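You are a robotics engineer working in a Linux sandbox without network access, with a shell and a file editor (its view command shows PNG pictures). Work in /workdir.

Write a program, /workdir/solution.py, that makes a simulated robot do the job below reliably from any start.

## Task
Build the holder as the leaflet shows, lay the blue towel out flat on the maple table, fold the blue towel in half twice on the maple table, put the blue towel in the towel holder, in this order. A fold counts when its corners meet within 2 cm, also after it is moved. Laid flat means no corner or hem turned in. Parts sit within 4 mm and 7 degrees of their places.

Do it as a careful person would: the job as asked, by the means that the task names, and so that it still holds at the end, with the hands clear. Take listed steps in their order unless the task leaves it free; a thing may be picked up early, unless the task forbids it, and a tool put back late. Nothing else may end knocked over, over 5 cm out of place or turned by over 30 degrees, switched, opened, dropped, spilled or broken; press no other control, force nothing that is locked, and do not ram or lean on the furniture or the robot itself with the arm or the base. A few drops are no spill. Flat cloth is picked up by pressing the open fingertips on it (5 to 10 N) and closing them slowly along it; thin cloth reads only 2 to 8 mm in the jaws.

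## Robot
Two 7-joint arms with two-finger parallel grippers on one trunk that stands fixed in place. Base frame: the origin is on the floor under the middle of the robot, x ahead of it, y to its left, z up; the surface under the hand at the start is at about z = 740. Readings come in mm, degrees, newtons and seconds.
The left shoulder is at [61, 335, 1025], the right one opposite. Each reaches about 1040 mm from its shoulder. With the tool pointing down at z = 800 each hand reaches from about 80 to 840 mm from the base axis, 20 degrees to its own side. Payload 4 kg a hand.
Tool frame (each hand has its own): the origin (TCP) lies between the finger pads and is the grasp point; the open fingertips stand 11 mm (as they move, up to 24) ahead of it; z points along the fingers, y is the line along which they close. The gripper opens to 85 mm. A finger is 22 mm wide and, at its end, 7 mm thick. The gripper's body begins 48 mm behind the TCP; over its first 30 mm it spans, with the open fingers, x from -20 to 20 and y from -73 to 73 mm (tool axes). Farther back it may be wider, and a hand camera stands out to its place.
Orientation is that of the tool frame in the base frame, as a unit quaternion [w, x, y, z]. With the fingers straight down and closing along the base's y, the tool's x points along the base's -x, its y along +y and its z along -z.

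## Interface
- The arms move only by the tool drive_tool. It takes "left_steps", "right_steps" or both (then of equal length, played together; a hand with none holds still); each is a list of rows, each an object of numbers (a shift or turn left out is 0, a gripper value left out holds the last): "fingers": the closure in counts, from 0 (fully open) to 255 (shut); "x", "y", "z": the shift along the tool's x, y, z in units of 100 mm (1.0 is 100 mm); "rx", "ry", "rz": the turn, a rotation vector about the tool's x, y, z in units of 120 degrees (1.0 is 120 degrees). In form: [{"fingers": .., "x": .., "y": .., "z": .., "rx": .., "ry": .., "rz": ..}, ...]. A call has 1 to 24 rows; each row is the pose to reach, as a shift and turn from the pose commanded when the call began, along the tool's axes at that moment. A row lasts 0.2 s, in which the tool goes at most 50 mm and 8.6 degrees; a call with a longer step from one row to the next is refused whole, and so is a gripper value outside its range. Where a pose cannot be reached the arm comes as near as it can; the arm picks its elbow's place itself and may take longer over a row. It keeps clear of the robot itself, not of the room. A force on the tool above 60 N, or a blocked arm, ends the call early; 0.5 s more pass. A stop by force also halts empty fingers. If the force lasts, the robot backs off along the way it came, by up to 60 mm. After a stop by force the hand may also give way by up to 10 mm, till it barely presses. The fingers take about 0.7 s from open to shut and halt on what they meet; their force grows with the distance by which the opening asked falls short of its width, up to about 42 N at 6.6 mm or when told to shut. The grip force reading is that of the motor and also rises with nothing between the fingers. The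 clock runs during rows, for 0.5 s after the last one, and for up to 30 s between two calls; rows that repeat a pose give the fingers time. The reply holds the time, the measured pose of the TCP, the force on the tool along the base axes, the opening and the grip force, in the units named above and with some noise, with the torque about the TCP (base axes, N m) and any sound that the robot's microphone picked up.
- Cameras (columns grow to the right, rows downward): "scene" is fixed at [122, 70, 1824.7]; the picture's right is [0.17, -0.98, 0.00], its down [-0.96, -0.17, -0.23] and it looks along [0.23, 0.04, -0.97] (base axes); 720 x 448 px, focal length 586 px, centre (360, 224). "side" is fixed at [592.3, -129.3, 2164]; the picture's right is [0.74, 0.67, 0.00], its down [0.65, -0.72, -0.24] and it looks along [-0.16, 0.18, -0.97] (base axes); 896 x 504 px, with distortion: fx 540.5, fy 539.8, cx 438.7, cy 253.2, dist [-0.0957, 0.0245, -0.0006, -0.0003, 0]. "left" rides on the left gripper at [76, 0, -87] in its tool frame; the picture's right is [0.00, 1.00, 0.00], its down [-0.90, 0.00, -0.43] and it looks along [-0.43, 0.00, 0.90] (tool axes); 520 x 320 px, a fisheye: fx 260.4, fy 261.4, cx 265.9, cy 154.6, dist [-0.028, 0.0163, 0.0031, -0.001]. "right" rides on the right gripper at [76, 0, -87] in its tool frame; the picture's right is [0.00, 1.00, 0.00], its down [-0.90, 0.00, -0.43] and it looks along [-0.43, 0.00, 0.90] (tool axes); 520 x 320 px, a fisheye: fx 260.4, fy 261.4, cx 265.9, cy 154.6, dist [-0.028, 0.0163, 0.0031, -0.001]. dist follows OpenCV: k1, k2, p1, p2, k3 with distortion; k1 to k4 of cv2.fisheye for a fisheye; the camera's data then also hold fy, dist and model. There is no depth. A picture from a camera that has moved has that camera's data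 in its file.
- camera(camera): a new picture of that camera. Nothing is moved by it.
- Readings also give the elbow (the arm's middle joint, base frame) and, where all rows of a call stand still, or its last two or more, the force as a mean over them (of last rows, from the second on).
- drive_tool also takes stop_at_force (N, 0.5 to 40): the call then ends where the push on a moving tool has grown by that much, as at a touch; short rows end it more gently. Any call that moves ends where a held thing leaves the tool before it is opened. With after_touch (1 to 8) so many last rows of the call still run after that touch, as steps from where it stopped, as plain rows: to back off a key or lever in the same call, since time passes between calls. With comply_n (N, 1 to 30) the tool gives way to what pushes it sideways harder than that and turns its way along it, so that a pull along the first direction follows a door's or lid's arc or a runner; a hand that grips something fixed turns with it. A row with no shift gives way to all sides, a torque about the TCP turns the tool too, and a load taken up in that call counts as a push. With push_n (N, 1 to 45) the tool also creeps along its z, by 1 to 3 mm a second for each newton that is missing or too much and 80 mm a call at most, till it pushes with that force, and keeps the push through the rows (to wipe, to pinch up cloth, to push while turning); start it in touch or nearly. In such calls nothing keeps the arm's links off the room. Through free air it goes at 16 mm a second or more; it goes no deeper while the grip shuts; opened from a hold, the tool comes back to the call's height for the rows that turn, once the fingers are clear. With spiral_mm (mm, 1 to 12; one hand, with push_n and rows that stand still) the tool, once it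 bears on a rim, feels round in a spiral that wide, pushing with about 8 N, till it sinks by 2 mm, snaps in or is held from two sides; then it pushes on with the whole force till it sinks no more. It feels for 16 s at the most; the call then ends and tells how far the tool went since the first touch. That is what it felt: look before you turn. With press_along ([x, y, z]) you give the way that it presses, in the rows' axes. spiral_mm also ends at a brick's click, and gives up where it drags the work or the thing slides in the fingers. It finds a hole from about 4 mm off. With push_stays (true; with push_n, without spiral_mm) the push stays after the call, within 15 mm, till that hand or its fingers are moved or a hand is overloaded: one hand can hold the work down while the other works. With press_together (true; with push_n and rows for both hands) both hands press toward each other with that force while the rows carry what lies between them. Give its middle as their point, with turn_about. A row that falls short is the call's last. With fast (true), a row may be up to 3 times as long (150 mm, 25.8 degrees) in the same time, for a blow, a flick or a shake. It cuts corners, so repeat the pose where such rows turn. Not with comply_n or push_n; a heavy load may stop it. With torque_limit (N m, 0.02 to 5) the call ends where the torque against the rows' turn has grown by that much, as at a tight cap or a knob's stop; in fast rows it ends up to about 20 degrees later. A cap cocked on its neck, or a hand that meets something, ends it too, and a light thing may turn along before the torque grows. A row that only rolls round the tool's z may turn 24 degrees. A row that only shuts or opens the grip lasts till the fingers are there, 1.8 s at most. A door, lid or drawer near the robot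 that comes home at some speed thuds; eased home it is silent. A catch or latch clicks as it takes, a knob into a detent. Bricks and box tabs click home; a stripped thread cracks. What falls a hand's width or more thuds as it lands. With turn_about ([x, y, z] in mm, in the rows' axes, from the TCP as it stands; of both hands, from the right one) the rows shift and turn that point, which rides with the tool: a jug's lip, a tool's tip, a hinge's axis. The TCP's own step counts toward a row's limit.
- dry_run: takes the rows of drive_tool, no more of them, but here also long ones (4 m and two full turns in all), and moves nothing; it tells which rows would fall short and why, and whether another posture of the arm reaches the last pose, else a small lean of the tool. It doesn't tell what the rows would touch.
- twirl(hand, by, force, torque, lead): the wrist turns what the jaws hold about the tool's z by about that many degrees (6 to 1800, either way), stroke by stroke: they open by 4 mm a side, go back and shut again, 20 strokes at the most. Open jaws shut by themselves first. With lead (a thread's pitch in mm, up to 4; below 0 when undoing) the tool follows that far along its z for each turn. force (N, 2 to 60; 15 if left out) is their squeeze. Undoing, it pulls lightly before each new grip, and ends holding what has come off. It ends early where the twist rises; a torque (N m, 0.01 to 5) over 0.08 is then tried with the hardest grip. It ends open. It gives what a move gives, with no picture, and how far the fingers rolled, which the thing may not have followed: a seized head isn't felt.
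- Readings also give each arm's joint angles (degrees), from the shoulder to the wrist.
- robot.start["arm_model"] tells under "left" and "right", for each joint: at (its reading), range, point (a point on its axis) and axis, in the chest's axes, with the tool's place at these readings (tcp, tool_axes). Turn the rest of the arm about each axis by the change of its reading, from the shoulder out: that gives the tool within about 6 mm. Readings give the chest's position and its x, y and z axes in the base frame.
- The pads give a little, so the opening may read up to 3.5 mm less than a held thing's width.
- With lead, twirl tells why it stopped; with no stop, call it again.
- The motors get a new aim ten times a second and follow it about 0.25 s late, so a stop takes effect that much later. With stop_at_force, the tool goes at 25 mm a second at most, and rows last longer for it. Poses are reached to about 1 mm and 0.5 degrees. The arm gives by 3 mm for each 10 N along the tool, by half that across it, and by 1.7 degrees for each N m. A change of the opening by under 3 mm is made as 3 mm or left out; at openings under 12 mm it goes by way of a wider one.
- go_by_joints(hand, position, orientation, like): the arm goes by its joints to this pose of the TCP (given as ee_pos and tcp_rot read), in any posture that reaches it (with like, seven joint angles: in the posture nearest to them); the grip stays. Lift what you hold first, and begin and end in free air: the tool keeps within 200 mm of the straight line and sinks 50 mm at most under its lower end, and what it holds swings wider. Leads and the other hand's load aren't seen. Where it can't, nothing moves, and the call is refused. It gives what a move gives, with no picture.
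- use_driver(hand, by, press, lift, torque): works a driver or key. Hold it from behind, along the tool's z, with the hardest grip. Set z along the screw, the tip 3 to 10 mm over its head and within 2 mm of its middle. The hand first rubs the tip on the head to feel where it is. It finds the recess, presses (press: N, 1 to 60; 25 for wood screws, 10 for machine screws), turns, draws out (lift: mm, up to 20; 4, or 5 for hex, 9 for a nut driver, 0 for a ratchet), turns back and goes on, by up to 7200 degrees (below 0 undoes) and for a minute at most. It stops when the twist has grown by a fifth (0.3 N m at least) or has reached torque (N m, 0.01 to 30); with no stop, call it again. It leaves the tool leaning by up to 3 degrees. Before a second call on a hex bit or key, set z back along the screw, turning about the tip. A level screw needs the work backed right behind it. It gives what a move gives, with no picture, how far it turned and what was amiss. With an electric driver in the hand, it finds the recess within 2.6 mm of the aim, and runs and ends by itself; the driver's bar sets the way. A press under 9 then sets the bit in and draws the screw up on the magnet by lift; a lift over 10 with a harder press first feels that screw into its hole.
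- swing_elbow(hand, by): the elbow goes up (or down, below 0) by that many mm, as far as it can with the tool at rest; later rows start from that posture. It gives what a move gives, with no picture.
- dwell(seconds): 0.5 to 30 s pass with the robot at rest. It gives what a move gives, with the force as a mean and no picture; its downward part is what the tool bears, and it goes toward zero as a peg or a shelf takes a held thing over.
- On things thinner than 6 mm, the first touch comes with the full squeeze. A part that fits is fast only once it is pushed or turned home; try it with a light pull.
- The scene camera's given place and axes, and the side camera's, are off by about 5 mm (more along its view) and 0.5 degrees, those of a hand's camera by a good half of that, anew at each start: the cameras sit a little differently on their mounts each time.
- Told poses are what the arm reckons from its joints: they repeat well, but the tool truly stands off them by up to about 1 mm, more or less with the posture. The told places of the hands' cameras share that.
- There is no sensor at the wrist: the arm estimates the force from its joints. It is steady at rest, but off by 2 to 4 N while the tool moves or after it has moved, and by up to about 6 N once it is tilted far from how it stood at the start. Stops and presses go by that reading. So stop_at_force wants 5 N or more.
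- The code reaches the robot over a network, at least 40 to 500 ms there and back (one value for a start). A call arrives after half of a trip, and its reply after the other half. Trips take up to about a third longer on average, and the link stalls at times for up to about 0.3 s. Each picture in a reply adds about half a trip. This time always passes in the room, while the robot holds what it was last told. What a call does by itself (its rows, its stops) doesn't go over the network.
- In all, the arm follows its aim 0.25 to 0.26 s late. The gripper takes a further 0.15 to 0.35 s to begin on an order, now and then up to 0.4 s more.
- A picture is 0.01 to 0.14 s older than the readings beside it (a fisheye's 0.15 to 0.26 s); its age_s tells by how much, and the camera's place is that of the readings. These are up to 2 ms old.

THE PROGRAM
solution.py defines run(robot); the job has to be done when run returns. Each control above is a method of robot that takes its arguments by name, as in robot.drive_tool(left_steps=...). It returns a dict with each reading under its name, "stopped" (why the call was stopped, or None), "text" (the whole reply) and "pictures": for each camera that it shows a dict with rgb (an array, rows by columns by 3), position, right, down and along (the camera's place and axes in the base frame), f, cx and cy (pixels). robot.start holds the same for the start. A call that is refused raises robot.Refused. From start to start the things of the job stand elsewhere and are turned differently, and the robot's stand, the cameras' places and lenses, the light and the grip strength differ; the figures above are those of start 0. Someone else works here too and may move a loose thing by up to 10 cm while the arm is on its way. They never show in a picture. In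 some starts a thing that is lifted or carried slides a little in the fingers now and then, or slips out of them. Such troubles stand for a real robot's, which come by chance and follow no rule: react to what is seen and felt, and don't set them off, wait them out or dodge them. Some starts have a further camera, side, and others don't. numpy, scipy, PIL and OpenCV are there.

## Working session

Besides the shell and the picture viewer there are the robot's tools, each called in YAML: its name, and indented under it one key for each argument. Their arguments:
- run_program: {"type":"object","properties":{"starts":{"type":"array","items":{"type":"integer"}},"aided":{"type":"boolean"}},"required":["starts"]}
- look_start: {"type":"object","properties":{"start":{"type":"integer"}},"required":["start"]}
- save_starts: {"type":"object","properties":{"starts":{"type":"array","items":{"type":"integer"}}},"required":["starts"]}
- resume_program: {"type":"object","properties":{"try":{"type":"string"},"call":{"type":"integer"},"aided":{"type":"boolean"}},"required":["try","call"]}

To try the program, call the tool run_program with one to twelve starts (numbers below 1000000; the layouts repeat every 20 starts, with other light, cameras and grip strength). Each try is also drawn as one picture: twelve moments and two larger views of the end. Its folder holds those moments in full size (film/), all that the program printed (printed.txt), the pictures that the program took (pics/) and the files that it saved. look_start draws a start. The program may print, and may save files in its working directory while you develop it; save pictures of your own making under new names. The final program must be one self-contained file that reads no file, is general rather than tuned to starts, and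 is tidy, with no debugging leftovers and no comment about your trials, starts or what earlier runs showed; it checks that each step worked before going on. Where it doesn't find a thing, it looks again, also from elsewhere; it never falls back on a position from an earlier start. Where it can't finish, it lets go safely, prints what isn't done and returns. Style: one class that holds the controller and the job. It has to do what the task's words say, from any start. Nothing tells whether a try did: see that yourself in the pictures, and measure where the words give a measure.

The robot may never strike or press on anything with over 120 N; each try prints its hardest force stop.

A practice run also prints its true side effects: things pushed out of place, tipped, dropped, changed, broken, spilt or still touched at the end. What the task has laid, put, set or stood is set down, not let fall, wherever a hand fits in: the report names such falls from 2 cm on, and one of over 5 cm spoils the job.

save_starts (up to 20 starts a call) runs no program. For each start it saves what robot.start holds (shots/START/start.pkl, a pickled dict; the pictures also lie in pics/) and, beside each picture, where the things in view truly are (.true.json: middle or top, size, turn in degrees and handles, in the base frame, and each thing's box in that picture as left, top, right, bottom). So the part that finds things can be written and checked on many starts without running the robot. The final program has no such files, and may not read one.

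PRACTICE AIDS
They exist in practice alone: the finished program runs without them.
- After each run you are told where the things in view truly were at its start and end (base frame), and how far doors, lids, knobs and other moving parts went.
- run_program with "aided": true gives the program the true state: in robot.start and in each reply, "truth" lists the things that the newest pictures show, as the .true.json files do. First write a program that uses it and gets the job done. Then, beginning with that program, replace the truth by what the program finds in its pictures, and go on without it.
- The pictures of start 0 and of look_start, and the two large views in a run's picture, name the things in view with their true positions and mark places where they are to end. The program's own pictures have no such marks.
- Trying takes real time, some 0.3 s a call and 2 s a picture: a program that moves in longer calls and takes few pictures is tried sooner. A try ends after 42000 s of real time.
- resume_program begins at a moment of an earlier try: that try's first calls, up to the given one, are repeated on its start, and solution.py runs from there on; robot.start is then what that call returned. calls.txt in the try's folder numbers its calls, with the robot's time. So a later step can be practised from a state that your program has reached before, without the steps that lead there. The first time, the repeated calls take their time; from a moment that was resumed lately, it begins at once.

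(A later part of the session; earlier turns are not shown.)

```bash
cd /workdir; cat src/a_head.py src/b_move.py
```

```text
"""Build the towel holder, lay the towel flat, fold it twice and put it in the holder.

Lengths are in mm, angles in degrees and forces in N, in the robot's base frame. A hand's pose is
(x, y, z, yaw, pitch, roll), where x, y, z is the place of its shut fingertips. Everything is found
with the two hand cameras, which are first calibrated on the holder's base.
"""
from contextlib import suppress
from itertools import chain, combinations, permutations, product
from types import SimpleNamespace

import cv2
import numpy as np
from scipy.optimize import differential_evolution
from scipy.spatial.transform import Rotation

HANDS = {'left': 1, 'right': -1}                 # each with the sign of y on its side
TABLE = 740.0                   # height of the table top
EDGE = 195.0                    # x of its near edge
TIP = 24.0                      # shut fingertips ahead of the TCP
WRIST = 309.0                   # wrist behind the TCP
UPPER_ARM, FOREARM = 421.0, 314.0
REACH = (268.0, 705.0)          # wrist distances from the shoulder that the arms manage
OPEN = 85.0                     # the jaws' widest opening
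CLEAR = 900.0                   # fingertip height for going from place to place
CARRY = 843.0                   # height of a carried slat's lower edge

BASE = (284.0, 224.0, 19.0)     # parts as length, width, height
SIDE = (260.0, 10.0, 60.0)
CROSS = (236.0, 10.0, 68.0)
GROOVE = (261.8, 11.8, 12.0)
GROOVE_OFFSET = 98.0            # grooves from the base's middle line
NOTCH_OFFSET = 110.0            # a side slat's notch from its middle
BITE = 36.0                     # how far the fingertips reach down a slat
SEARCH = (0, 1.3, -1.3, 2.6, -2.6, 3.9, -3.9, 5.2, -5.2)    # offsets at which a seat is felt for

TOWEL = (390.0, 270.0)
STRIPES = 38.6                  # the pitch of its white stripes, which run lengthwise
MARGINS = (23.5, 13.5)          # the first stripe's middle from either long hem
FLAT, HALF, PACKET = (272.0, 390.0), (276.0, 195.0), (138.0, 197.0)     # in x and y as it lies between folds
PINCH = 48.0                    # the opening from which a ridge of cloth is pinched up
ONE_LAYER, TOP_LAYER, BOTH_LAYERS = (PINCH, 0, 0), (36, 20, 7), (70, 30, 13)      # pinches as opening, pause and rise
INSET = 12.0                    # how far inside a hem the middle of a fingertip goes

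CELL = 2.0                      # the top view's grid covers the table within reach
GRID = np.stack(np.meshgrid(np.arange(150, 720, CELL), np.arange(-560, 800, CELL), indexing='ij'), -1)


def unit(v):
    return np.asarray(v, float) / (np.linalg.norm(v, axis=-1, keepdims=True) + 1e-12)


def heading(angle):
    return np.array([np.cos(np.radians(angle)), np.sin(np.radians(angle))])


def bearing(v):
    return float(np.degrees(np.arctan2(v[1], v[0])))


def wrap(angle, about=0.0, period=360.0):
    return about + (angle - about + period / 2) % period - period / 2


def angle_between(axes, others):
    return np.degrees(Rotation.from_matrix(axes.T @ others).magnitude())


def pose(place, yaw, pitch=0.0, roll=0.0):
    return np.array([*place, yaw, pitch, roll], float)


def frame(yaw, pitch=0.0, roll=0.0):
    """Tool axes: pitch leans the fingers about their closing line, roll leans them along it."""
    return Rotation.from_euler('ZXY', [yaw, roll, 180 - pitch], degrees=True).as_matrix()


def one_row(origin, start, place, axes):
    """The place and axes, or as much of the way to them as one row may go."""
    shift, turn = place - origin, Rotation.from_matrix(start.T @ axes).as_rotvec(degrees=True)
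    share = 1 / max(1, np.linalg.norm(shift) / 49.5, np.linalg.norm(turn) / 8.5)
    return origin + share * shift, start @ Rotation.from_rotvec(share * turn, degrees=True).as_matrix()


def drawn_back(width):
    """How far the fingertips stand behind their shut place at this opening."""
    return 57 * (np.cos(np.radians(6)) - np.sqrt(1 - (width / 114 - 0.1045) ** 2))


def part(size, middle, axes):
    """A box whose axes run along its length, width and height."""
    return SimpleNamespace(size=size, middle=np.array(middle, float), axes=axes, yaw=bearing(axes[:, 0]))


def standing(size, xy, bottom, yaw, tilt=0.0, lean=0.0):
    """A part with its lowest corner at the height bottom; tilt dips its front end, lean turns it about its length."""
    axes = Rotation.from_euler('ZYX', [yaw, tilt, lean], degrees=True).as_matrix()
    return part(size, [*xy, bottom + abs(axes[2]) @ size / 2], axes)


def foot(thing):
    return thing.middle[2] - abs(thing.axes[2]) @ thing.size / 2


def local(thing, along, across=0.0):
    """The xy of a point given in a part's own axes."""
    return thing.middle[:2] + along * heading(thing.yaw) + across * heading(thing.yaw + 90)


def sample(view, image, points):
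    """The image's values where these points show in the view; 0 outside the picture."""
    x, y, z = np.moveaxis((points - view.place) @ view.axes, -1, 0)
    radius = np.hypot(x, y) + 1e-9
    angle = np.arctan2(radius, z)
    scale = angle * np.polyval([*view.dist[::-1], 1], np.minimum(angle, 1.4) ** 2) / radius
    column, row = x * scale * view.focal[0] + view.centre[0], y * scale * view.focal[1] + view.centre[1]
    return cv2.remap(image, np.atleast_2d(column).astype(np.float32), np.atleast_2d(row).astype(np.float32),
                     cv2.INTER_LINEAR).reshape(x.shape + image.shape[2:])


def overhead(view, image, z):
    """The image as a top view of the plane at height z."""
    return sample(view, image, np.dstack([GRID, np.full(GRID.shape[:2], z)]))


def hits(thing, eye, points):
    """Which sight lines from the eye through the points meet the part."""
    axes, half = thing.axes, np.array(thing.size) / 2
    origin, rays = (eye - thing.middle) @ axes, (points - eye) @ axes + 1e-9
    a, b = (-half - origin) / rays, (half - origin) / rays
    return np.minimum(a, b).max(-1) < np.maximum(a, b).min(-1)


def outline(thing, eye):
    """Points on the part's outline as seen from the eye, and unit normals toward the brighter side."""
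    axes, half = thing.axes, np.array(thing.size) / 2
    near = (eye - thing.middle) @ axes
    edges = []
    for (i, j), a, b in product(combinations(range(3), 2), (-1, 1), (-1, 1)):
        if (a * near[i] > half[i]) != (b * near[j] > half[j]):
            out = a * np.eye(3)[i] + b * np.eye(3)[j]
            edges.append((out * half, 3 - i - j, half[3 - i - j], np.zeros(3)))
    if thing.size == BASE:
        for side, (i, j), a in product((-1, 1), ((0, 1), (1, 0)), (-1, 1)):
            middle = np.array([0, side * GROOVE_OFFSET, half[2]])
            edges.append((middle + a * GROOVE[i] / 2 * np.eye(3)[i], j, GROOVE[j] / 2, middle))
    points, normals = [], []
    for middle, k, length, inside in edges:
        steps = np.linspace(3 - length, length - 3, max(2, int(length / 3)))
        normal = unit(np.cross(middle - near, np.eye(3)[k]))
        points.append(middle + steps[:, None] * np.eye(3)[k])
        normals.append(np.tile(normal * np.sign(normal @ (middle - inside)), (len(steps), 1)))
    return np.vstack(points) @ axes.T + thing.middle, np.vstack(normals) @ axes.T


def inside(thing, xy, margin=0.0):
    """Which of the points lie within the part's footprint, grown by the margin."""
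    offset = xy - thing.middle[:2]
    return ((abs(offset @ heading(thing.yaw)) < thing.size[0] / 2 + margin)
            & (abs(offset @ heading(thing.yaw + 90)) < thing.size[1] / 2 + margin))


def oblongs(evidence, size, rim, least, step=3):
    """The xy and yaw of oblongs, best first, in a top view that is 1 on them and -1 around them."""
    reach = int((np.hypot(*size[:2]) / 2 + rim) / CELL) + 1
    offsets = np.moveaxis(np.mgrid[-reach:reach + 1, -reach:reach + 1], 0, -1) * CELL
    yaws, scores = np.arange(-90, 90, step), []
    for yaw in yaws:
        shape = standing(size, (0, 0), 0, yaw)
        inner = inside(shape, offsets)
        outer = inside(shape, offsets, rim) & ~inner
        kernel = (inner / inner.sum() - outer / outer.sum()).astype(np.float32) / 2
        scores.append(cv2.filter2D(evidence, -1, kernel, borderType=cv2.BORDER_CONSTANT))
    score, yaw = np.max(scores, 0), yaws[np.argmax(scores, 0)]
    while score.max() > least:
        at = np.unravel_index(score.argmax(), score.shape)
        yield GRID[at], float(yaw[at])
        score[inside(standing(size, GRID[at], 0, yaw[at]), GRID, rim)] = 0


def likeness(states, size, views):
    """How well slats match the unexplained walnut and edges in the views; a state holds standing's numbers."""
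    half, unit_axes = np.array(size) / 2, np.eye(3)
    edges = [(a * unit_axes[i], b * unit_axes[j], step * unit_axes[3 - i - j], weight)
             for (i, j), steps, weight in (((1, 2), np.linspace(-0.75, 0.75, 8), 1), ((0, 2), [0], 3),
                                           ((0, 1), [-0.35, 0.35], 2))
             for a, b, step in product((-1, 1), (-1, 1), steps)]
    first, second, steps, weights = map(np.array, zip(*edges))
    rim, out = (first + second + steps) * half, 2.5 * (first + second)
    rounded = (second[:, 2] > 0) & ((first[:, 0] < 0) | (first[:, 0] > 0) & (size == CROSS))
    rim[rounded] -= 1.1 * out[rounded]
    core = np.array(list(product(np.linspace(-0.9, 0.9, 6), [0], (-0.7, 0, 0.7)))) * half
    axes = Rotation.from_euler('ZYX', states[:, 3:], degrees=True).as_matrix()
    middles = states[:, :3] + np.outer(abs(axes[:, 2]) @ half, [0, 0, 1])
    points = middles[:, None] + np.vstack([rim, rim - out, rim + out, core]) @ axes.transpose(0, 2, 1)
    score = 0
    for view in views:
        eye = np.einsum('nij,ni->nj', axes, view.place - middles)
        a, b = (eye @ normals.T > abs(normals) @ half for normals in (first, second))
        on, within, beyond, body = np.split(sample(view, view.unexplained, points), len(rim) * np.arange(1, 4), 1)
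        score += (np.average(on[..., 1], 1, (a | b) * weights) + 0.4 * body[..., 0].mean(1)
                  + 0.3 * np.average((within - beyond)[..., 0], 1, (a ^ b) * weights))
    return score / len(views)


def evolve(seeds, size, views):
    """The score and the slat that evolve from these states."""
    seeds = seeds + np.random.default_rng(0).normal(0, 1.2, (50, 6))
    low, high = seeds.min(0) - [25, 25, 25, 10, 15, 25], seeds.max(0) + [25, 25, 25, 10, 15, 25]
    low[2] = TABLE
    result = differential_evolution(
        lambda states: -likeness(states.T, size, views), list(zip(low, high)), strategy='randtobest1bin', maxiter=200,
        tol=0.002, init=seeds, mutation=(0.4, 0.9), recombination=0.9, polish=False, vectorized=True,
        updating='deferred', seed=0)
    return -result.fun, standing(size, result.x[:2], *result.x[2:])


def best_slat(sizes, views):
    """The score and the slat that match the views best."""
    rng, count, found = np.random.default_rng(0), 4000, []
    walnut = np.mean([overhead(view, view.unexplained[..., 0], TABLE + 35) for view in views], 0)
    cells = GRID[(walnut > 0.25) & (GRID[..., 0] > 220) & (GRID[..., 0] < 560)]
    if len(cells) < 50:
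        return 0.0, None
    for leans in (np.zeros(count), np.where(rng.random(count) < 0.5, 90, rng.uniform(20, 160, count))):
        yaws = np.where(rng.random(count) < 0.5, rng.normal(0, 12, count), rng.uniform(-90, 90, count))
        seeds = np.column_stack([rng.choice(cells, count), TABLE + rng.choice([0, 12, 19, 28, 67], count),
                                 yaws, np.zeros(count), leans])
        seeds = seeds[np.argsort(-likeness(seeds, sizes[0], views))[:50]]
        found += [evolve(seeds, size, views) for size in set(sizes)]
    slat = notched(max(found, key=lambda pair: pair[0])[1], views)
    angles = Rotation.from_matrix(slat.axes).as_euler('ZYX', degrees=True)
    return evolve(np.array([*slat.middle[:2], foot(slat), *angles]), slat.size, views)


def notched(slat, views):
    """The slat with its axes turned so that its notches are where the views show them."""
    places, edge = ([NOTCH_OFFSET], 1) if slat.size == SIDE else ([-GROOVE_OFFSET, GROOVE_OFFSET], -1)
    spots = [((0, 0, edge), (0, 0, edge * slat.size[2] / 2))]
    spots += [((0, side, 0), (0, 5 * side, edge * (slat.size[2] / 2 - depth))) for side in (-1, 1) for depth in (6, 16)]
    scores = {}
    for flip in ((1, 1, 1), (-1, -1, 1), (1, -1, -1), (-1, 1, -1)):
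        axes, scores[flip] = slat.axes * flip, 0.0
        for view, along, (normal, spot) in product(views, places, spots):
            lines = np.add.outer([along, 0.7 * along], np.arange(-8, 9, 1.0))[..., None] * [1, 0, 0] + spot
            points = slat.middle + lines @ axes.T
            notch, plain = sample(view, view.ridge, points).mean(1)
            facing = unit(view.place - points[0, 8]) @ axes @ normal
            scores[flip] += max(facing, 0) ** 2 * (notch - plain - 0.06) * sample(view, view.free, points).min()
    return part(slat.size, slat.middle, slat.axes * max(scores, key=scores.get))


def disc(cells):
    return cv2.getStructuringElement(cv2.MORPH_ELLIPSE, (cells, cells))


def read(image, xy):
    """A top view's values at these places."""
    cells = np.clip(np.rint((xy - GRID[0, 0]) / CELL).astype(int), 0, np.array(image.shape) - 1)
    return image[cells[..., 0], cells[..., 1]]


def own_corners(towel):
    """The places on the towel's outline that look most like its own corners, with the ways of the long and short hem."""
    patch = np.array(list(product((5, 13, 21, 29), np.arange(3, 40, 3.0))))
    rim = np.array([(-6, b) for b in range(-6, 37, 6)] + [(a, -6) for a in range(0, 25, 6)], float)
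    found = []
    for yaw, turn in product(range(0, 360, 6), (90, -90)):
        ways = np.array([heading(yaw), heading(yaw + turn)])
        places = towel.outline[:, None] + patch @ ways
        blue, white = read(towel.blue, places), read(towel.white, places)
        bare = 1 - read(towel.cloth, towel.outline[:, None] + rim @ ways).mean(1)
        for margin in MARGINS:
            off = abs(wrap(patch[:, 1] - margin, 0, STRIPES))
            scores = blue[:, (off > 10) & (patch[:, 1] > 4)].mean(1) * white[:, off < 5].mean(1) * bare ** 2
            found += [(scores[i], i, ways) for i in np.argsort(-scores)[:40]]
    corners = []
    for score, i, ways in sorted(found, key=lambda entry: -entry[0]):
        if len(corners) < 6 and all(np.linalg.norm(towel.outline[i] - corner.xy) > 30 for corner in corners):
            corners.append(SimpleNamespace(xy=towel.outline[i], hems=ways, score=score))
    return corners


def hems(towel):
    """For each hem that starts at a likely corner: its length, how far it shows, and its two ends.

    An end has its xy, its score, and the ways along the hem and into the cloth.
    """
    corners = own_corners(towel)
    for length, order in zip(TOWEL, (1, -1)):
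        ends = [SimpleNamespace(xy=corner.xy, score=corner.score, along=corner.hems[::order][0], into=corner.hems[::order][1])
                for corner in corners]
        for end in ends:
            runs = (towel.outline - end.xy) @ end.along - 0.6 * abs((towel.outline - end.xy) @ end.into)
< truncated lines 294-320 >
...wel, size, stray):
    """Whether the towel lies as an oblong of this size, from which its outline strays by no more than this."""
    return towel.stray < stray and np.all(abs(towel.sides - [*size, *size]) < stray + 3)


def striped_middle(towel, xy, across):
    """The point near xy that the top layer's stripes show to be midway between its long hems."""
    offsets = (GRID - xy) @ across
    near = (towel.cloth > 0) & (abs((GRID - xy) @ [-across[1], across[0]]) < 55) & (abs(offsets) < 2.5 * STRIPES)
    wave = (towel.white[near] - towel.white[near].mean()) @ np.exp(2j * np.pi * offsets[near] / STRIPES)
    stripe = np.angle(wave) * STRIPES / (2 * np.pi) + 1.4
    return xy + across * (stripe - np.sign(stripe - 2) * (MARGINS[0] - MARGINS[1]) / 2)


def crease_grips(towel, right, left, insets, yaws, splay):
    """The hands' poses at both ends of a line across the towel, in that line's own axes; its middle and its bearing."""
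    middle, turn = (right + left) / 2, bearing(left - right)
    along, across = ((towel.outline - middle) @ heading(turn + angle) for angle in (0, 90))
    z = TABLE + 11 * np.sin(np.radians(splay))
    return {hand: pose([along[(abs(across) < 18) & (side * along > 0)].mean() - side * inset, 0, z], yaw,
                       -side * splay * heading(yaw)[0])
            for (hand, side), inset, yaw in zip(HANDS.items(), insets, yaws)}, middle, turn


def placed(grips, xy, turn, up=0.0, roll=0.0):
    """The grips' poses for a crease through xy at this bearing, the wrists leaning to its left by roll."""
    return {hand: pose([*(xy + grip[0] * heading(turn)), grip[2] + up], turn + grip[3], grip[4], -roll * heading(grip[3])[0])
            for hand, grip in grips.items()}


class TowelJob:
    """The controller and the job."""

    def __init__(self, robot):
        self.robot, self.reading = robot, robot.start
        self.shoulder = {hand: np.array(robot.start['chest position']) + [61, side * 335, 0] for hand, side in HANDS.items()}
        self.mount = {hand: np.zeros(6) for hand in HANDS}      # each camera's error in shift and turn
        self.calibrated = set()
        self.tint = dict.fromkeys(HANDS, (0, 0.16, -0.35))      # the most table each camera has seen, and its colour
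        self.at, self.sent = {}, {}                             # last aim as a pose, and as TCP place and axes
        self.held = {}                                          # the opening under which a hand has lost its load
        self.base = None
        self.seated = []                                        # the places that hold their slat
        self.lane = None                                        # the free table's range in y, beside the holder
        self.lifted = np.zeros(2)                               # the way into the cloth from the hem last lifted
        for hand in HANDS:
            self.sync(hand)

    # ------------------------------------------------------------------ moving

    def axes(self, hand):
        return Rotation.from_quat(np.roll(self.reading[hand + '_tcp_rot'], -1)).as_matrix()

    def tip(self, hand):
        return self.reading[hand + '_ee_pos'] + TIP * self.axes(hand)[:, 2]

    def width(self, hand):
        return self.reading[hand + '_grip_width']

    def sync(self, hand):
        """Take the measured pose as the aim. The wrist's joint tells which full turn the yaw is in."""
        axes, tip = self.axes(hand), self.tip(hand)
        yaw, roll, pitch = Rotation.from_matrix(axes * [-1, 1, -1]).as_euler('ZXY', degrees=True)
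        forearm = tip - (TIP + WRIST) * axes[:, 2] - self.reading[hand + '_elbow']
        twist = self.reading[hand + '_joint angles'][6] * HANDS[hand]
        self.at[hand] = pose(tip, wrap(yaw, bearing(forearm) - 180 - twist), -pitch, roll)
        self.sent[hand] = tip - TIP * axes[:, 2], axes

    def easy_yaw(self, hand, xy):
        """The yaw at which the wrist is in the middle of its range."""
        return bearing(xy[:2] - self.shoulder[hand][:2]) - 180

    def posture(self, hand, aim):
        """The wrist's bearing and distance from the shoulder, and the lean of an upright arm's upper part."""
        wrist = aim[:3] - (TIP + WRIST) * frame(*aim[3:])[:, 2] - self.shoulder[hand]
        far = np.linalg.norm(wrist)
        lift = np.arccos(np.clip((UPPER_ARM ** 2 + far ** 2 - FOREARM ** 2) / (2 * UPPER_ARM * far), -1, 1))
        return bearing(wrist), far, np.degrees(np.arccos(wrist[2] / far) - lift)

    def reaches(self, hand, aim, margin=3.0):
        """Whether the arm takes this pose with its elbow ahead of the shoulder and the wrist within its turn."""
        toward, far, lean = self.posture(hand, aim)
        return REACH[0] + margin < far < REACH[1] - margin and lean > 9 and 8 < toward - aim[3] < 352

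    def vantage(self, hand, xy, height, yaw=None, slant=0.0, above=0.0):
        """A pose in which the camera, at this height, sees the place this far above the picture's middle."""
        yaw, target = self.easy_yaw(hand, xy) if yaw is None else yaw, np.array([*xy, TABLE + 30])
        for pitch in sorted(range(-55, 16, 4), key=lambda pitch: abs(pitch + 25 - above - slant)):
            sight = frame(yaw, pitch + 25 - above)[:, 2]
            camera = target + sight * (height - target[2]) / sight[2]
            aim = pose(camera - frame(yaw, pitch) @ [76, 0, -87 - TIP], yaw, pitch)
            if self.reaches(hand, aim):
                break
        return aim

    def holding(self, hand, thing, grip):
        """The pose of a hand whose pose in the part's own axes is grip."""
        turned = thing.axes @ frame(*grip[3:]) * [-1, 1, -1]
        yaw, roll, pitch = Rotation.from_matrix(turned).as_euler('ZXY', degrees=True)
        aim = pose(thing.middle + thing.axes @ grip[:3], yaw, -pitch, roll)
        aim[3] = wrap(yaw, self.posture(hand, aim)[0] - 180)
        return aim

    def tool(self, hand, aim):
        """The TCP's place and axes for a pose, leaning as far as the arm's reach demands."""
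        axes, arm = frame(*aim[3:]), aim[:3] - self.shoulder[hand]
        far, long = np.linalg.norm(arm), TIP + WRIST
        least, most = np.arccos(np.clip((far ** 2 + long ** 2 - np.square(REACH)) / (2 * long * far), -1, 1))
        angle = np.arccos(np.clip(axes[:, 2] @ arm / far, -1, 1))
        lean = unit(np.cross(arm, axes[:, 2])) * (np.clip(angle, least, most) - angle)
        axes = Rotation.from_rotvec(lean).as_matrix() @ axes
        return aim[:3] - TIP * axes[:, 2], axes

    def play(self, paths, widths=None, **options):
        """Drive the hands through their poses, one to a row. True if they arrived.

        A load that leaves its hand raises InterruptedError with the place where that happened.
        """
        count = len(next(iter(paths.values())))
        for first in range(0, count, 24):
            span = range(first, min(count, first + 24))
            rows = {hand + '_steps': [] for hand in paths}
            last = dict(self.sent)
            for hand, i in product(paths, span):
                origin, start = self.sent[hand]
                place, axes = last[hand] = one_row(*last[hand], *self.tool(hand, paths[hand][i]))
                turn = Rotation.from_matrix(start.T @ axes).as_rotvec(degrees=True)
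                values = np.concatenate([(place - origin) @ start / 100, turn / 120]).tolist()
                row = dict(zip(('x', 'y', 'z', 'rx', 'ry', 'rz'), values))
                if widths and hand in widths:
                    row['fingers'] = float(np.clip(255 * (1 - np.broadcast_to(widths[hand], count)[i] / OPEN), 0, 255))
                rows[hand + '_steps'].append(row)
            self.reading = self.robot.drive_tool(**rows, **options)
            arrived = [self.arrived(hand, paths[hand][span[-1]], options.get('push_n')) for hand in paths]
            for hand, least in self.held.items():
                if self.width(hand) < least:
                    del self.held[hand]
                    raise InterruptedError(self.tip(hand)[:2])
            if not all(arrived):
                return False
        return True

    def arrived(self, hand, aim, push):
        """Note where a call has left the hand's aim, and tell whether it is the one asked for."""
        place, axes = self.tool(hand, aim)
        measured = np.array(self.reading[hand + '_ee_pos'])
        off, askew = np.linalg.norm(measured - place), angle_between(axes, self.axes(hand))
        if push and askew < 3:
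            measured += 0.3 * push * axes[:, 2]         # the arm gives by this much
            self.at[hand], self.sent[hand] = pose(measured + TIP * axes[:, 2], *aim[3:]), (measured, axes)
        elif self.reading['stopped'] or off > 8 or askew > 3:
            self.sync(hand)
            return False
        else:
            self.at[hand] = aim.copy()
            self.sent[hand] = place if off < 1.5 else measured, axes if askew < 0.7 else self.axes(hand)
        return not self.reading['stopped']

    def trace(self, curve, step=45.0, turn=8.0, hold=0, ease=False, widths=None, **options):
        """Follow a curve, which gives the hands' poses from 0 to 1, in rows of this step and turn."""
        knots = np.linspace(0, 1, 41)
        cost = np.full(40, 1e-6)
        for hand in curve(0):
            tools = [self.tool(hand, curve(u)[hand]) for u in knots]
            cost = np.maximum(cost, [max(np.linalg.norm(b[0] - a[0]) / step, angle_between(a[1], b[1]) / turn)
                                     for a, b in zip(tools, tools[1:])])
        total = np.concatenate([[0], np.cumsum(cost)])
        gains = np.ones(int(np.ceil(total[-1])) + 2 * ease)
        if ease and len(gains) > 4:
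            gains[[0, 1, -2, -1]] = 1 / 3, 2 / 3, 2 / 3, 1 / 3
        rows = [curve(u) for u in np.interp(np.cumsum(gains) / gains.sum() * total[-1], total, knots)]
        rows += rows[-1:] * hold
        return self.play({hand: [row[hand] for row in rows] for hand in rows[0]}, widths, **options)

    def go(self, aims, **options):
        start = {hand: self.at[hand].copy() for hand in aims}
        return self.trace(lambda u: {hand: start[hand] + u * (aims[hand] - start[hand]) for hand in aims}, **options)

    def carry(self, aims, apart=0.0, **options):
        """Take both hands to their poses, turning the line between them and keeping it this long on the way."""
        start = {hand: self.at[hand].copy() for hand in HANDS}
        first, last = ((poses['left'] - poses['right'])[:2] for poses in (start, aims))

        def curve(u):
            gap = (1 - u) * np.linalg.norm(first) + u * np.linalg.norm(last)
            gap += max(0, apart - gap) * min(1, 6 * u, 6 * (1 - u))
            bulge = gap * heading(bearing(first) + u * wrap(bearing(last) - bearing(first))) - (1 - u) * first - u * last
            return {hand: (1 - u) * start[hand] + u * aims[hand] + pose([*(side * bulge / 2), 0], 0)
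                    for hand, side in HANDS.items()}
        return self.trace(curve, **options)

    def shift(self, hands, by, **options):
        return self.go({hand: self.at[hand] + pose(by, 0) for hand in hands}, **options)

    def press(self, hands, force, rows=3, **options):
        """Press along the fingers from where the hands are."""
        return self.play({hand: [self.at[hand]] * rows for hand in hands}, push_n=force, **options)

    def grip(self, hands, width):
        self.held = {hand: least for hand, least in self.held.items() if hand not in hands}
        self.play({hand: [self.at[hand]] * 3 for hand in hands}, {hand: width for hand in hands})

    def untangle(self, hand):
        """Bring an arm whose elbow has gone round the shoulder, or whose wrist has flipped, back to an upright posture."""
        joints = self.reading[hand + '_joint angles']
        if joints[1] > 0 and abs(joints[2]) < 120 and joints[5] > 0:
            return
        aim = pose([430, np.clip(self.at[hand][1], *self.shoulder[hand][1] + [-150, 150]), 980], self.at[hand][3])
        toward, _, lean = self.posture(hand, aim)
        twist = np.clip(toward - 180 - aim[3], -150, 150)
        aim[3] = toward - 180 - twist
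        place, axes = self.tool(hand, aim)
        side = HANDS[hand]
        with suppress(self.robot.Refused):
            self.reading = self.robot.go_by_joints(
                hand=hand, position=place.tolist(), orientation=np.roll(Rotation.from_matrix(axes).as_quat(), 1).tolist(),
                like=[float(-side * toward), float(lean), 0, 95, 0, 70, float(side * twist)])
            self.sync(hand)

    def raise_elbow(self, hand):
        """Swing an elbow that has strayed to the side back over the line from the shoulder to the wrist."""
        aside = heading(self.posture(hand, self.at[hand])[0] + 90)
        if abs((self.reading[hand + '_elbow'] - self.shoulder[hand])[:2] @ aside) > 130:
            with suppress(self.robot.Refused):
                self.reading = self.robot.swing_elbow(hand=hand, by=150)
                self.say('swung ' + hand + str(self.reading[hand + '_elbow']))

    def travel(self, aims, **options):
        """Go to poses by way of a height that clears everything on the table."""
        def lifted(aim):
            return aim + pose([0, 0, max(0, CLEAR - aim[2])], 0)
        for _ in range(3):
            low = {hand: lifted(self.at[hand]) for hand in aims if self.at[hand][2] < CLEAR - 5}
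            if low:
                self.go(low)
            for hand in aims:
                self.untangle(hand)
            down = {hand: aim for hand, aim in aims.items() if aim[2] < CLEAR}
            high = {hand: lifted(aim) for hand, aim in aims.items()}
            there = self.carry(high, 230, **options) if len(high) > 1 else self.go(high, **options)
            if there and (not down or self.go(down)):
                return
        if any(np.linalg.norm(self.at[hand][:3] - aim[:3]) > 80 for hand, aim in aims.items()):
            raise RuntimeError('a hand could not get to its place')

    def use(self, hand):
        """Take the other hand out of this one's way."""
        other, side = ('right', -1) if hand == 'left' else ('left', 1)
        rest = pose([340, side * 560, 960], -180)
        if np.linalg.norm(self.at[other][:3] - rest[:3]) > 10:
            self.travel({other: rest})

    def set_down(self):
        """Lower whatever is still held, over the free table if that is known, and let go."""
        hands, self.held = list(self.held), {}
        if hands:
            xy = np.mean([self.at[hand][:2] for hand in hands], 0)
            if self.lane:
                self.shift(hands, [*(np.clip(xy, (330, self.lane[0] + 60), (520, self.lane[1] - 50)) - xy), 0])
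            self.shift(hands, [0, 0, TABLE + 5 - min(self.at[hand][2] for hand in hands)], step=10, stop_at_force=9)
        for hand in HANDS:
            if self.at[hand][2] < CLEAR or hand in hands:
                self.let_go(hand, self.width(hand))
```

```bash
cd /workdir; cat src/d_build.py
```

```text
    # ------------------------------------------------------------------ building the holder

    def slat_place(self, name):
        """Where a slat belongs on the base as last seen."""
        base, top = self.base, TABLE + BASE[2]
        if name == 'cross':
            return standing(CROSS, local(base, NOTCH_OFFSET), top, base.yaw + 90)
        return standing(SIDE, local(base, 0, GROOVE_OFFSET if name == 'left' else -GROOVE_OFFSET), top - GROOVE[2], base.yaw)

    def see_base(self, views):
        """Find the base in the views, and with it the mount of a camera not yet calibrated. True if it was found."""
        view = views[-1]
        guesses = [(self.base.middle[:2], self.base.yaw)] if self.base else []
        for xy, yaw in chain(guesses, oblongs(overhead(view, view.walnut, TABLE + BASE[2]), BASE, 20, 0.4)):
            known, mount = self.base, self.mount[view.hand]
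            self.base = standing(BASE, xy, TABLE, yaw)
            slats = [self.slat_place(name) for name in self.seated]
            if self.fit(self.base, views, slats, view.hand not in self.calibrated, (9, 9, 9, 6, 6, 4, 3, 2.5, 2.5)) > 0.7:
                return True
            self.base, self.mount[view.hand] = known, mount
            for other in views:
                self.aim(other)
        return False

    def find_base(self, hand, yaw=None):
        """Look for the base where it was, then from higher up along the table."""
        places = [(np.array([380.0, y]), 1180) for y in (-200, -50, -350, 150)]
        self.use(hand)
        for xy, height in ([(self.base.middle[:2], 1060)] if self.base else []) + places:
            for _ in range(2):
                self.travel({hand: self.vantage(hand, xy, height, yaw)}, hold=1)
                if not self.see_base([self.look(hand)]):
                    break
                if height < 1100 and np.linalg.norm(self.base.middle[:2] - xy) < 30:
                    return
                xy, height = self.base.middle[:2], 1060
        raise RuntimeError('the base of the holder was not found')

    def calibrate(self, hand):
        """Learn how the hand's camera sits from views of the base with the hand turned and shifted."""
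        for _ in range(3):
            self.find_base(hand)
            views = []
            for yaw, across in ((-260, 0), (-180, 80), (-180, -80), (-100, 0)):
                aim = self.vantage(hand, local(self.base, 0, across), 1035, self.base.yaw + yaw)
                if self.reaches(hand, aim):
                    with suppress(RuntimeError):
                        self.travel({hand: aim}, hold=1)
                        views.append(self.look(hand))
            if len(views) > 1 and self.see_base(views):
                self.calibrated.add(hand)
                return
        raise RuntimeError('a camera could not be calibrated')

    def inspect(self, slat):
        """Three views across a slat, from the hand that is nearer to it."""
        hand, xy = 'left' if slat.middle[1] > 0 else 'right', slat.middle[:2]
        self.use(hand)
        yaw = wrap(slat.yaw - 90, self.easy_yaw(hand, xy), 180)
        views = []
        for slant in (-21, 0, 21):
            self.travel({hand: self.vantage(hand, xy, 1030, yaw, slant, 14)}, widths={hand: OPEN}, hold=1)
            views.append(self.look(hand))
        return views

    def find_slat(self, size, near):
        """Look for a slat of this size near a place, then all along the table. Gives it and the others seen."""
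        for spot in (near, *(np.array([380.0, y]) for y in (500, 300, 100, -100, -300))):
            hand = 'left' if spot[1] > 0 else 'right'
            self.use(hand)
            self.travel({hand: self.vantage(hand, spot, 1150, -180)}, widths={hand: OPEN}, hold=1)
            slats = self.see_slats([self.look(hand)]) or [standing(size, spot, TABLE, 0)]
            guess = min(slats, key=lambda slat: np.linalg.norm(slat.middle[:2] - spot))
            for _ in range(3):
                slats = self.see_slats(self.inspect(guess))
                slat = min((slat for slat in slats if slat.size == size), default=None,
                           key=lambda slat: np.linalg.norm(slat.middle[:2] - near) - 400 * slat.score)
                if slat is None:
                    break
                if np.linalg.norm((slat.middle - guess.middle)[:2]) < 45 and abs(wrap(slat.yaw - guess.yaw, 0, 180)) < 20:
                    return slat, [other for other in slats if other is not slat]
                guess = slat
        raise RuntimeError('a slat was not found')

    def stand(self, size):
        """Where on the base the left hand leaves a slat for the right one."""
        return standing(size, local(self.base, 0, 50), TABLE + BASE[2], self.base.yaw)

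    def plan(self, hand, slat, name, along=0.0):
        """The most upright grip on the slat's faces with which the hand brings it to its seat, else to the stand."""
        goals = [(name, False)] + [(name, True)] * (name == 'cross') if (hand, name) != ('left', 'right') else []
        for goals in (goals, [('stand', False)] * (hand == 'left')):
            for pitch, yaw, (goal, turned) in product(sorted(range(-36, 29, 2), key=abs), (-180, 0), goals):
                plan = SimpleNamespace(grip=pose([along, 0, slat.size[2] / 2 - BITE], yaw, pitch), size=slat.size,
                                       goal=goal, turned=turned)
                tilts = (-6, 6) if goal in HANDS else (0,)
                aims = [self.holding(hand, thing, plan.grip) + pose([0, 0, up], 0, tilt)
                        for thing, some in ((slat, (0,)), (self.target(plan), tilts))
                        for up, tilt in product((-5, max(0, CARRY - foot(thing))), some)]
                if all(self.reaches(hand, aim, 5) and abs(self.posture(hand, aim)[0] - 180 - aim[3]) < 162 for aim in aims):
                    return plan
        return None

    def target(self, plan):
        seat = self.stand(plan.size) if plan.goal == 'stand' else self.slat_place(plan.goal)
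        return standing(seat.size, seat.middle[:2], foot(seat), seat.yaw + 180 * plan.turned)

    def grasp(self, hand, thing, grip, width, depth):
        """Move in along the fingers and close on a slat that is this wide. True if the hand has it."""
        aim = self.holding(hand, thing, grip)
        back = pose(-frame(*aim[3:])[:, 2], 0)
        self.travel({hand: aim + (depth + 14) * back}, widths={hand: min(width + 14, OPEN)})
        if not self.go({hand: aim}, step=8, stop_at_force=10):
            self.go({hand: self.at[hand] + 3 * back})
        if np.linalg.norm(self.at[hand][:3] - aim[:3]) < 8:
            self.grip([hand], 0)
            if abs(self.width(hand) - width) < 4.5:
                self.held[hand] = width - 6
                return True
        self.let_go(hand, width)
        return False

    def let_go(self, hand, width=SIDE[1]):
        self.grip([hand], min(width + 14, OPEN))
        self.shift([hand], -(BITE + 25) * self.axes(hand)[:, 2], step=25)

    def lift(self, hand, thing):
        """Raise a grasped slat to where it clears the others and the towel."""
        self.shift([hand], [0, 0, CARRY + 25 - foot(thing)], step=14, ease=True)

    def crowding(self, slat, others):
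        """The direction in which a lying slat has to move for the fingers to fit beside it, if any."""
        across = heading(slat.yaw + 90)
        for side, other in product((1, -1), others):
            beside = slat.middle[:2] + side * np.outer(np.arange(0, slat.size[2] / 2 + 42, 4), across)
            if other.axes[2, 2] > 0.7 and inside(other, beside, 6).any():
                return -side * across
        return None

    def nudge(self, hand, slat, toward):
        """Press on the slat, on its upper edge if it stands steeply, and drag it."""
        steep = abs(slat.axes[2, 2]) > 0.6
        spot = slat.middle + slat.axes @ (np.sign(slat.axes[2]) * slat.size / 2 * [0, 1, steep])
        aim = pose(spot + [*(4 * toward * steep), 0], wrap(slat.yaw, self.easy_yaw(hand, spot), 180))
        self.travel({hand: aim + pose([0, 0, 20], 0)}, widths={hand: 0})
        self.go({hand: aim - pose([0, 0, 10], 0)}, step=4, stop_at_force=6)
        self.shift([hand], [*(toward * (70 if steep else 45)), 0], step=3, push_n=8 if steep else 12)
        self.shift([hand], [0, 0, 40])

    def turn_upright(self, giver, taker, slat, name, end):
        """Pick a lying slat up by its edges and pass it to the other hand. Gives that hand's plan."""
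        side, face = 1 if taker == 'left' else -1, np.sign(slat.axes[2, 1])
        meeting = standing(slat.size, (410, self.base.middle[1] + 215), CARRY,
                           20 * side + 90 * (1 + face * side), 0, 45 * face)
        depth = 4 + drawn_back(slat.size[2])
        for along, pitch, yaw in product((32 * end, -32 * end), sorted(range(-20, 21, 4), key=abs), (-180, 0)):
            edges = pose([along, -face * depth, 0], yaw, pitch, -90 * face * np.cos(np.radians(yaw)))
            plan = self.plan(taker, meeting, name, -along)
            if plan and all(self.reaches(giver, self.holding(giver, thing, edges), -35) for thing in (slat, meeting)):
                break
        else:
            return None
        if not self.grasp(giver, slat, edges, slat.size[2], depth):
            return None
        self.lift(giver, slat)
        self.go({giver: self.holding(giver, meeting, edges)}, step=30, ease=True)
        taken = self.grasp(taker, meeting, plan.grip, SIDE[1], BITE + 25)
        if not taken:
            self.go({giver: self.holding(giver, standing(slat.size, meeting.middle[:2], TABLE - 2, meeting.yaw, 0, 90 * face), edges)},
                    step=8, stop_at_force=9)
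        self.let_go(giver, slat.size[2])
        self.use(taker)
        return plan if taken else None

    def approach(self, hand, plan):
        """Carry the held slat to the base, and see where the base is now."""
        over = standing(plan.size, local(self.base, 45, 135), CARRY, self.target(plan).yaw)
        self.go({hand: self.holding(hand, over, plan.grip)}, step=35, ease=True, hold=1)
        if not self.see_base([self.look(hand)]):
            self.find_base(hand, self.at[hand][3])
        self.say(f'base {self.base.middle[:2]} {self.base.yaw:.2f}', [hand])

    def seat_slat(self, hand, plan):
        """Lower the held slat into its place by feel. True if it is there."""
        seat = self.target(plan)
        depth = rim = {'cross': 48.0, 'stand': 0.0}.get(plan.goal, GROOVE[2])

        def aim(along, across, height, tilt=0.0):
            xy = local(seat, along + seat.size[2] / 2 * np.sin(np.radians(tilt)), across)
            return self.holding(hand, standing(seat.size, xy, foot(seat) + rim + height, seat.yaw, tilt), plan.grip)

        def lower(along, across=0.0, end=-depth - 3):
            """Come down at this offset till the slat bears, and tell how far under the rim that is."""
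            self.go({hand: aim(along, across, end)}, step=4, stop_at_force=9)
            return aim(0, 0, 0)[2] - self.tip(hand)[2]

        def hop(sunk, along):
            self.play({hand: [self.at[hand] + pose([0, 0, 2], 0), aim(along, 0, 2 - sunk)]})
            return lower(along)

        if plan.goal == 'stand':
            self.go({hand: aim(0, 0, 30)}, step=30, ease=True)
            lower(0, 0, -12)
            return True
        aside = 17 * np.sign((self.base.middle - seat.middle)[:2] @ heading(seat.yaw + 90))
        for lead, wide in ((1, 3.5), (-1, 5.0), (1, 7.0), (-1, 9.0)):
            self.go({hand: aim(7 * lead, aside, 30)}, step=30, ease=True)
            # Setting the slat down beside its seat levels it in the fingers and gives the rim's height.
            rim -= lower(7 * lead, aside, -14)
            self.say(f'rim {rim:.1f}', [hand])
            self.shift([hand], [0, 0, 4])
            sweep = np.interp(np.arange(15), [0, 7, 12, 14], [-wide, wide, -wide, 0])
            if plan.goal == 'cross':
                self.play({hand: [aim(7 * lead, -wide, 3), *(aim(7 * lead, across, -3.5) for across in sweep)]})
                sunk = lower(7 * lead)
                self.say(f'swept {sunk:.1f}', [hand])
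                if 4 < sunk < 19:       # only one end is in its notch
                    self.play({hand: [aim(7 * lead, 1.5 * across, -sunk - 3.5) for across in sweep]})
                    sunk = lower(7 * lead)
                    self.say(f'swept again {sunk:.1f}', [hand])
                offsets = SEARCH if sunk > 16 else ()
            else:
                back, tilt = -lead * 3 * wide, lead * 6
                self.play({hand: [aim(back, -wide, 3, tilt), *(aim(back, across, -3.5, tilt) for across in sweep),
                                  aim(back, 0, -8, tilt), aim(back / 2, 0, -8, tilt), aim(0, 0, -8, tilt),
                                  aim(lead, 0, -8, tilt / 2)]})
                sunk = lower(lead)
                self.say(f'swept {sunk:.1f}', [hand])
                offsets = lead * np.arange(3.5, 14, 2.5) if sunk > 3 else ()
            for along in offsets:
                if sunk < depth - 2.5:
                    sunk = hop(sunk, along)
                    self.say(f'hop {along} {sunk:.1f}', [hand])
            if sunk >= depth - 2.5:
                return True
            self.shift([hand], [0, 0, 2 * max(sunk, 0) + 12], step=10)
            self.approach(hand, plan)
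            seat = self.target(plan)
        self.go({hand: aim(0, aside, 30)}, step=30, ease=True)
        lower(0, aside, -14)
        return False

    def sits(self, hand, name):
        """Whether the slat's upper edge is felt at its proper height near both ends."""
        seat = self.slat_place(name)
        for along in (-65, 65):
            xy = local(seat, along)
            aim = self.footing(hand, xy, wrap(seat.yaw, self.at[hand][3], 180), 0, foot(seat) + seat.size[2])
            self.go({hand: aim + pose([0, 0, 20], 0)}, widths={hand: 0}, hold=2)
            self.go({hand: aim - pose([0, 0, 8], 0)}, step=3, stop_at_force=8)
            self.press([hand], 12)
            off = self.tip(hand)[2] - aim[2]
            self.say(f'top {name} {off:.1f}', [hand])
            self.shift([hand], [0, 0, 25])
            if abs(off) > 3.5:
                return False
        return True

    def pick_slat(self, name, slat, others, misses):
        """Take the slat as it stands or lies, or else move it to lie better. Gives the hand that has it and its plan."""
        hand, other = ('left', 'right') if slat.middle[1] > 120 else ('right', 'left')
        on_base = inside(self.base, slat.middle[:2])
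        away = self.crowding(slat, others + [self.slat_place(seated) for seated in self.seated])
        self.use(hand)
        if slat.axes[2, 2] > 0.96 and misses % 3 < 2:
            plan = self.plan(hand, slat, name)
            if not plan or not self.grasp(hand, slat, plan.grip, SIDE[1], BITE):
                return hand, None
            if on_base and slat.size == SIDE:
                self.shift([hand], [0, 0, TABLE + BASE[2] + 30 - foot(slat)], step=14, ease=True)
            else:
                self.lift(hand, slat)
                self.approach(hand, plan)
            return hand, plan
        if abs(slat.axes[2, 2]) < 0.6 and away is None and misses % 3 < 2:
            plan = self.turn_upright(hand, other, slat, name, (-1) ** misses)
            if plan:
                self.approach(other, plan)
            return other, plan
        rising = slat.axes[:2, 2] * np.sign(slat.axes[2, 2])
        if away is None and 0.1 < abs(slat.axes[2, 2]) < 0.98:
            away = -unit(rising)
        elif away is None:
            away = heading(wrap(slat.yaw, 0, 180) - 90 * np.sign(slat.middle[1] - self.base.middle[1] - 200))
        self.nudge(hand, slat, away)
        return hand, None

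    def install(self, name):
        """Bring a slat to its seat, wherever it stands or has fallen."""
        size, near, misses, passed = self.slat_place(name).size, np.array([380.0, 540.0]), 0, False
        for _ in range(16):
            if passed or inside(self.base, near, 40):
                self.find_base('right')
            slat, others = (self.stand(size), []) if passed else self.find_slat(size, near)
            misses = misses + 1 if np.linalg.norm(slat.middle[:2] - near) < 6 and not passed else 0
            near, passed = slat.middle[:2], False
            try:
                hand, plan = self.pick_slat(name, slat, others, misses)
                if plan:
                    there = self.seat_slat(hand, plan)
                    near, misses, passed = self.tip(hand)[:2], -1, plan.goal == 'stand'
                    self.let_go(hand)
                    if there and not passed and self.sits(hand, name):
                        return self.seated.append(name)
            except InterruptedError as slip:
                near, misses = slip.args[0], -1
                self.say('SLIPPED')
                self.set_down()
        raise RuntimeError('a slat did not go into its place')

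    def build_holder(self):
        for hand in ('right', 'left'):
            self.calibrate(hand)
        for name in ('right', 'left', 'cross'):
            self.install(name)
```

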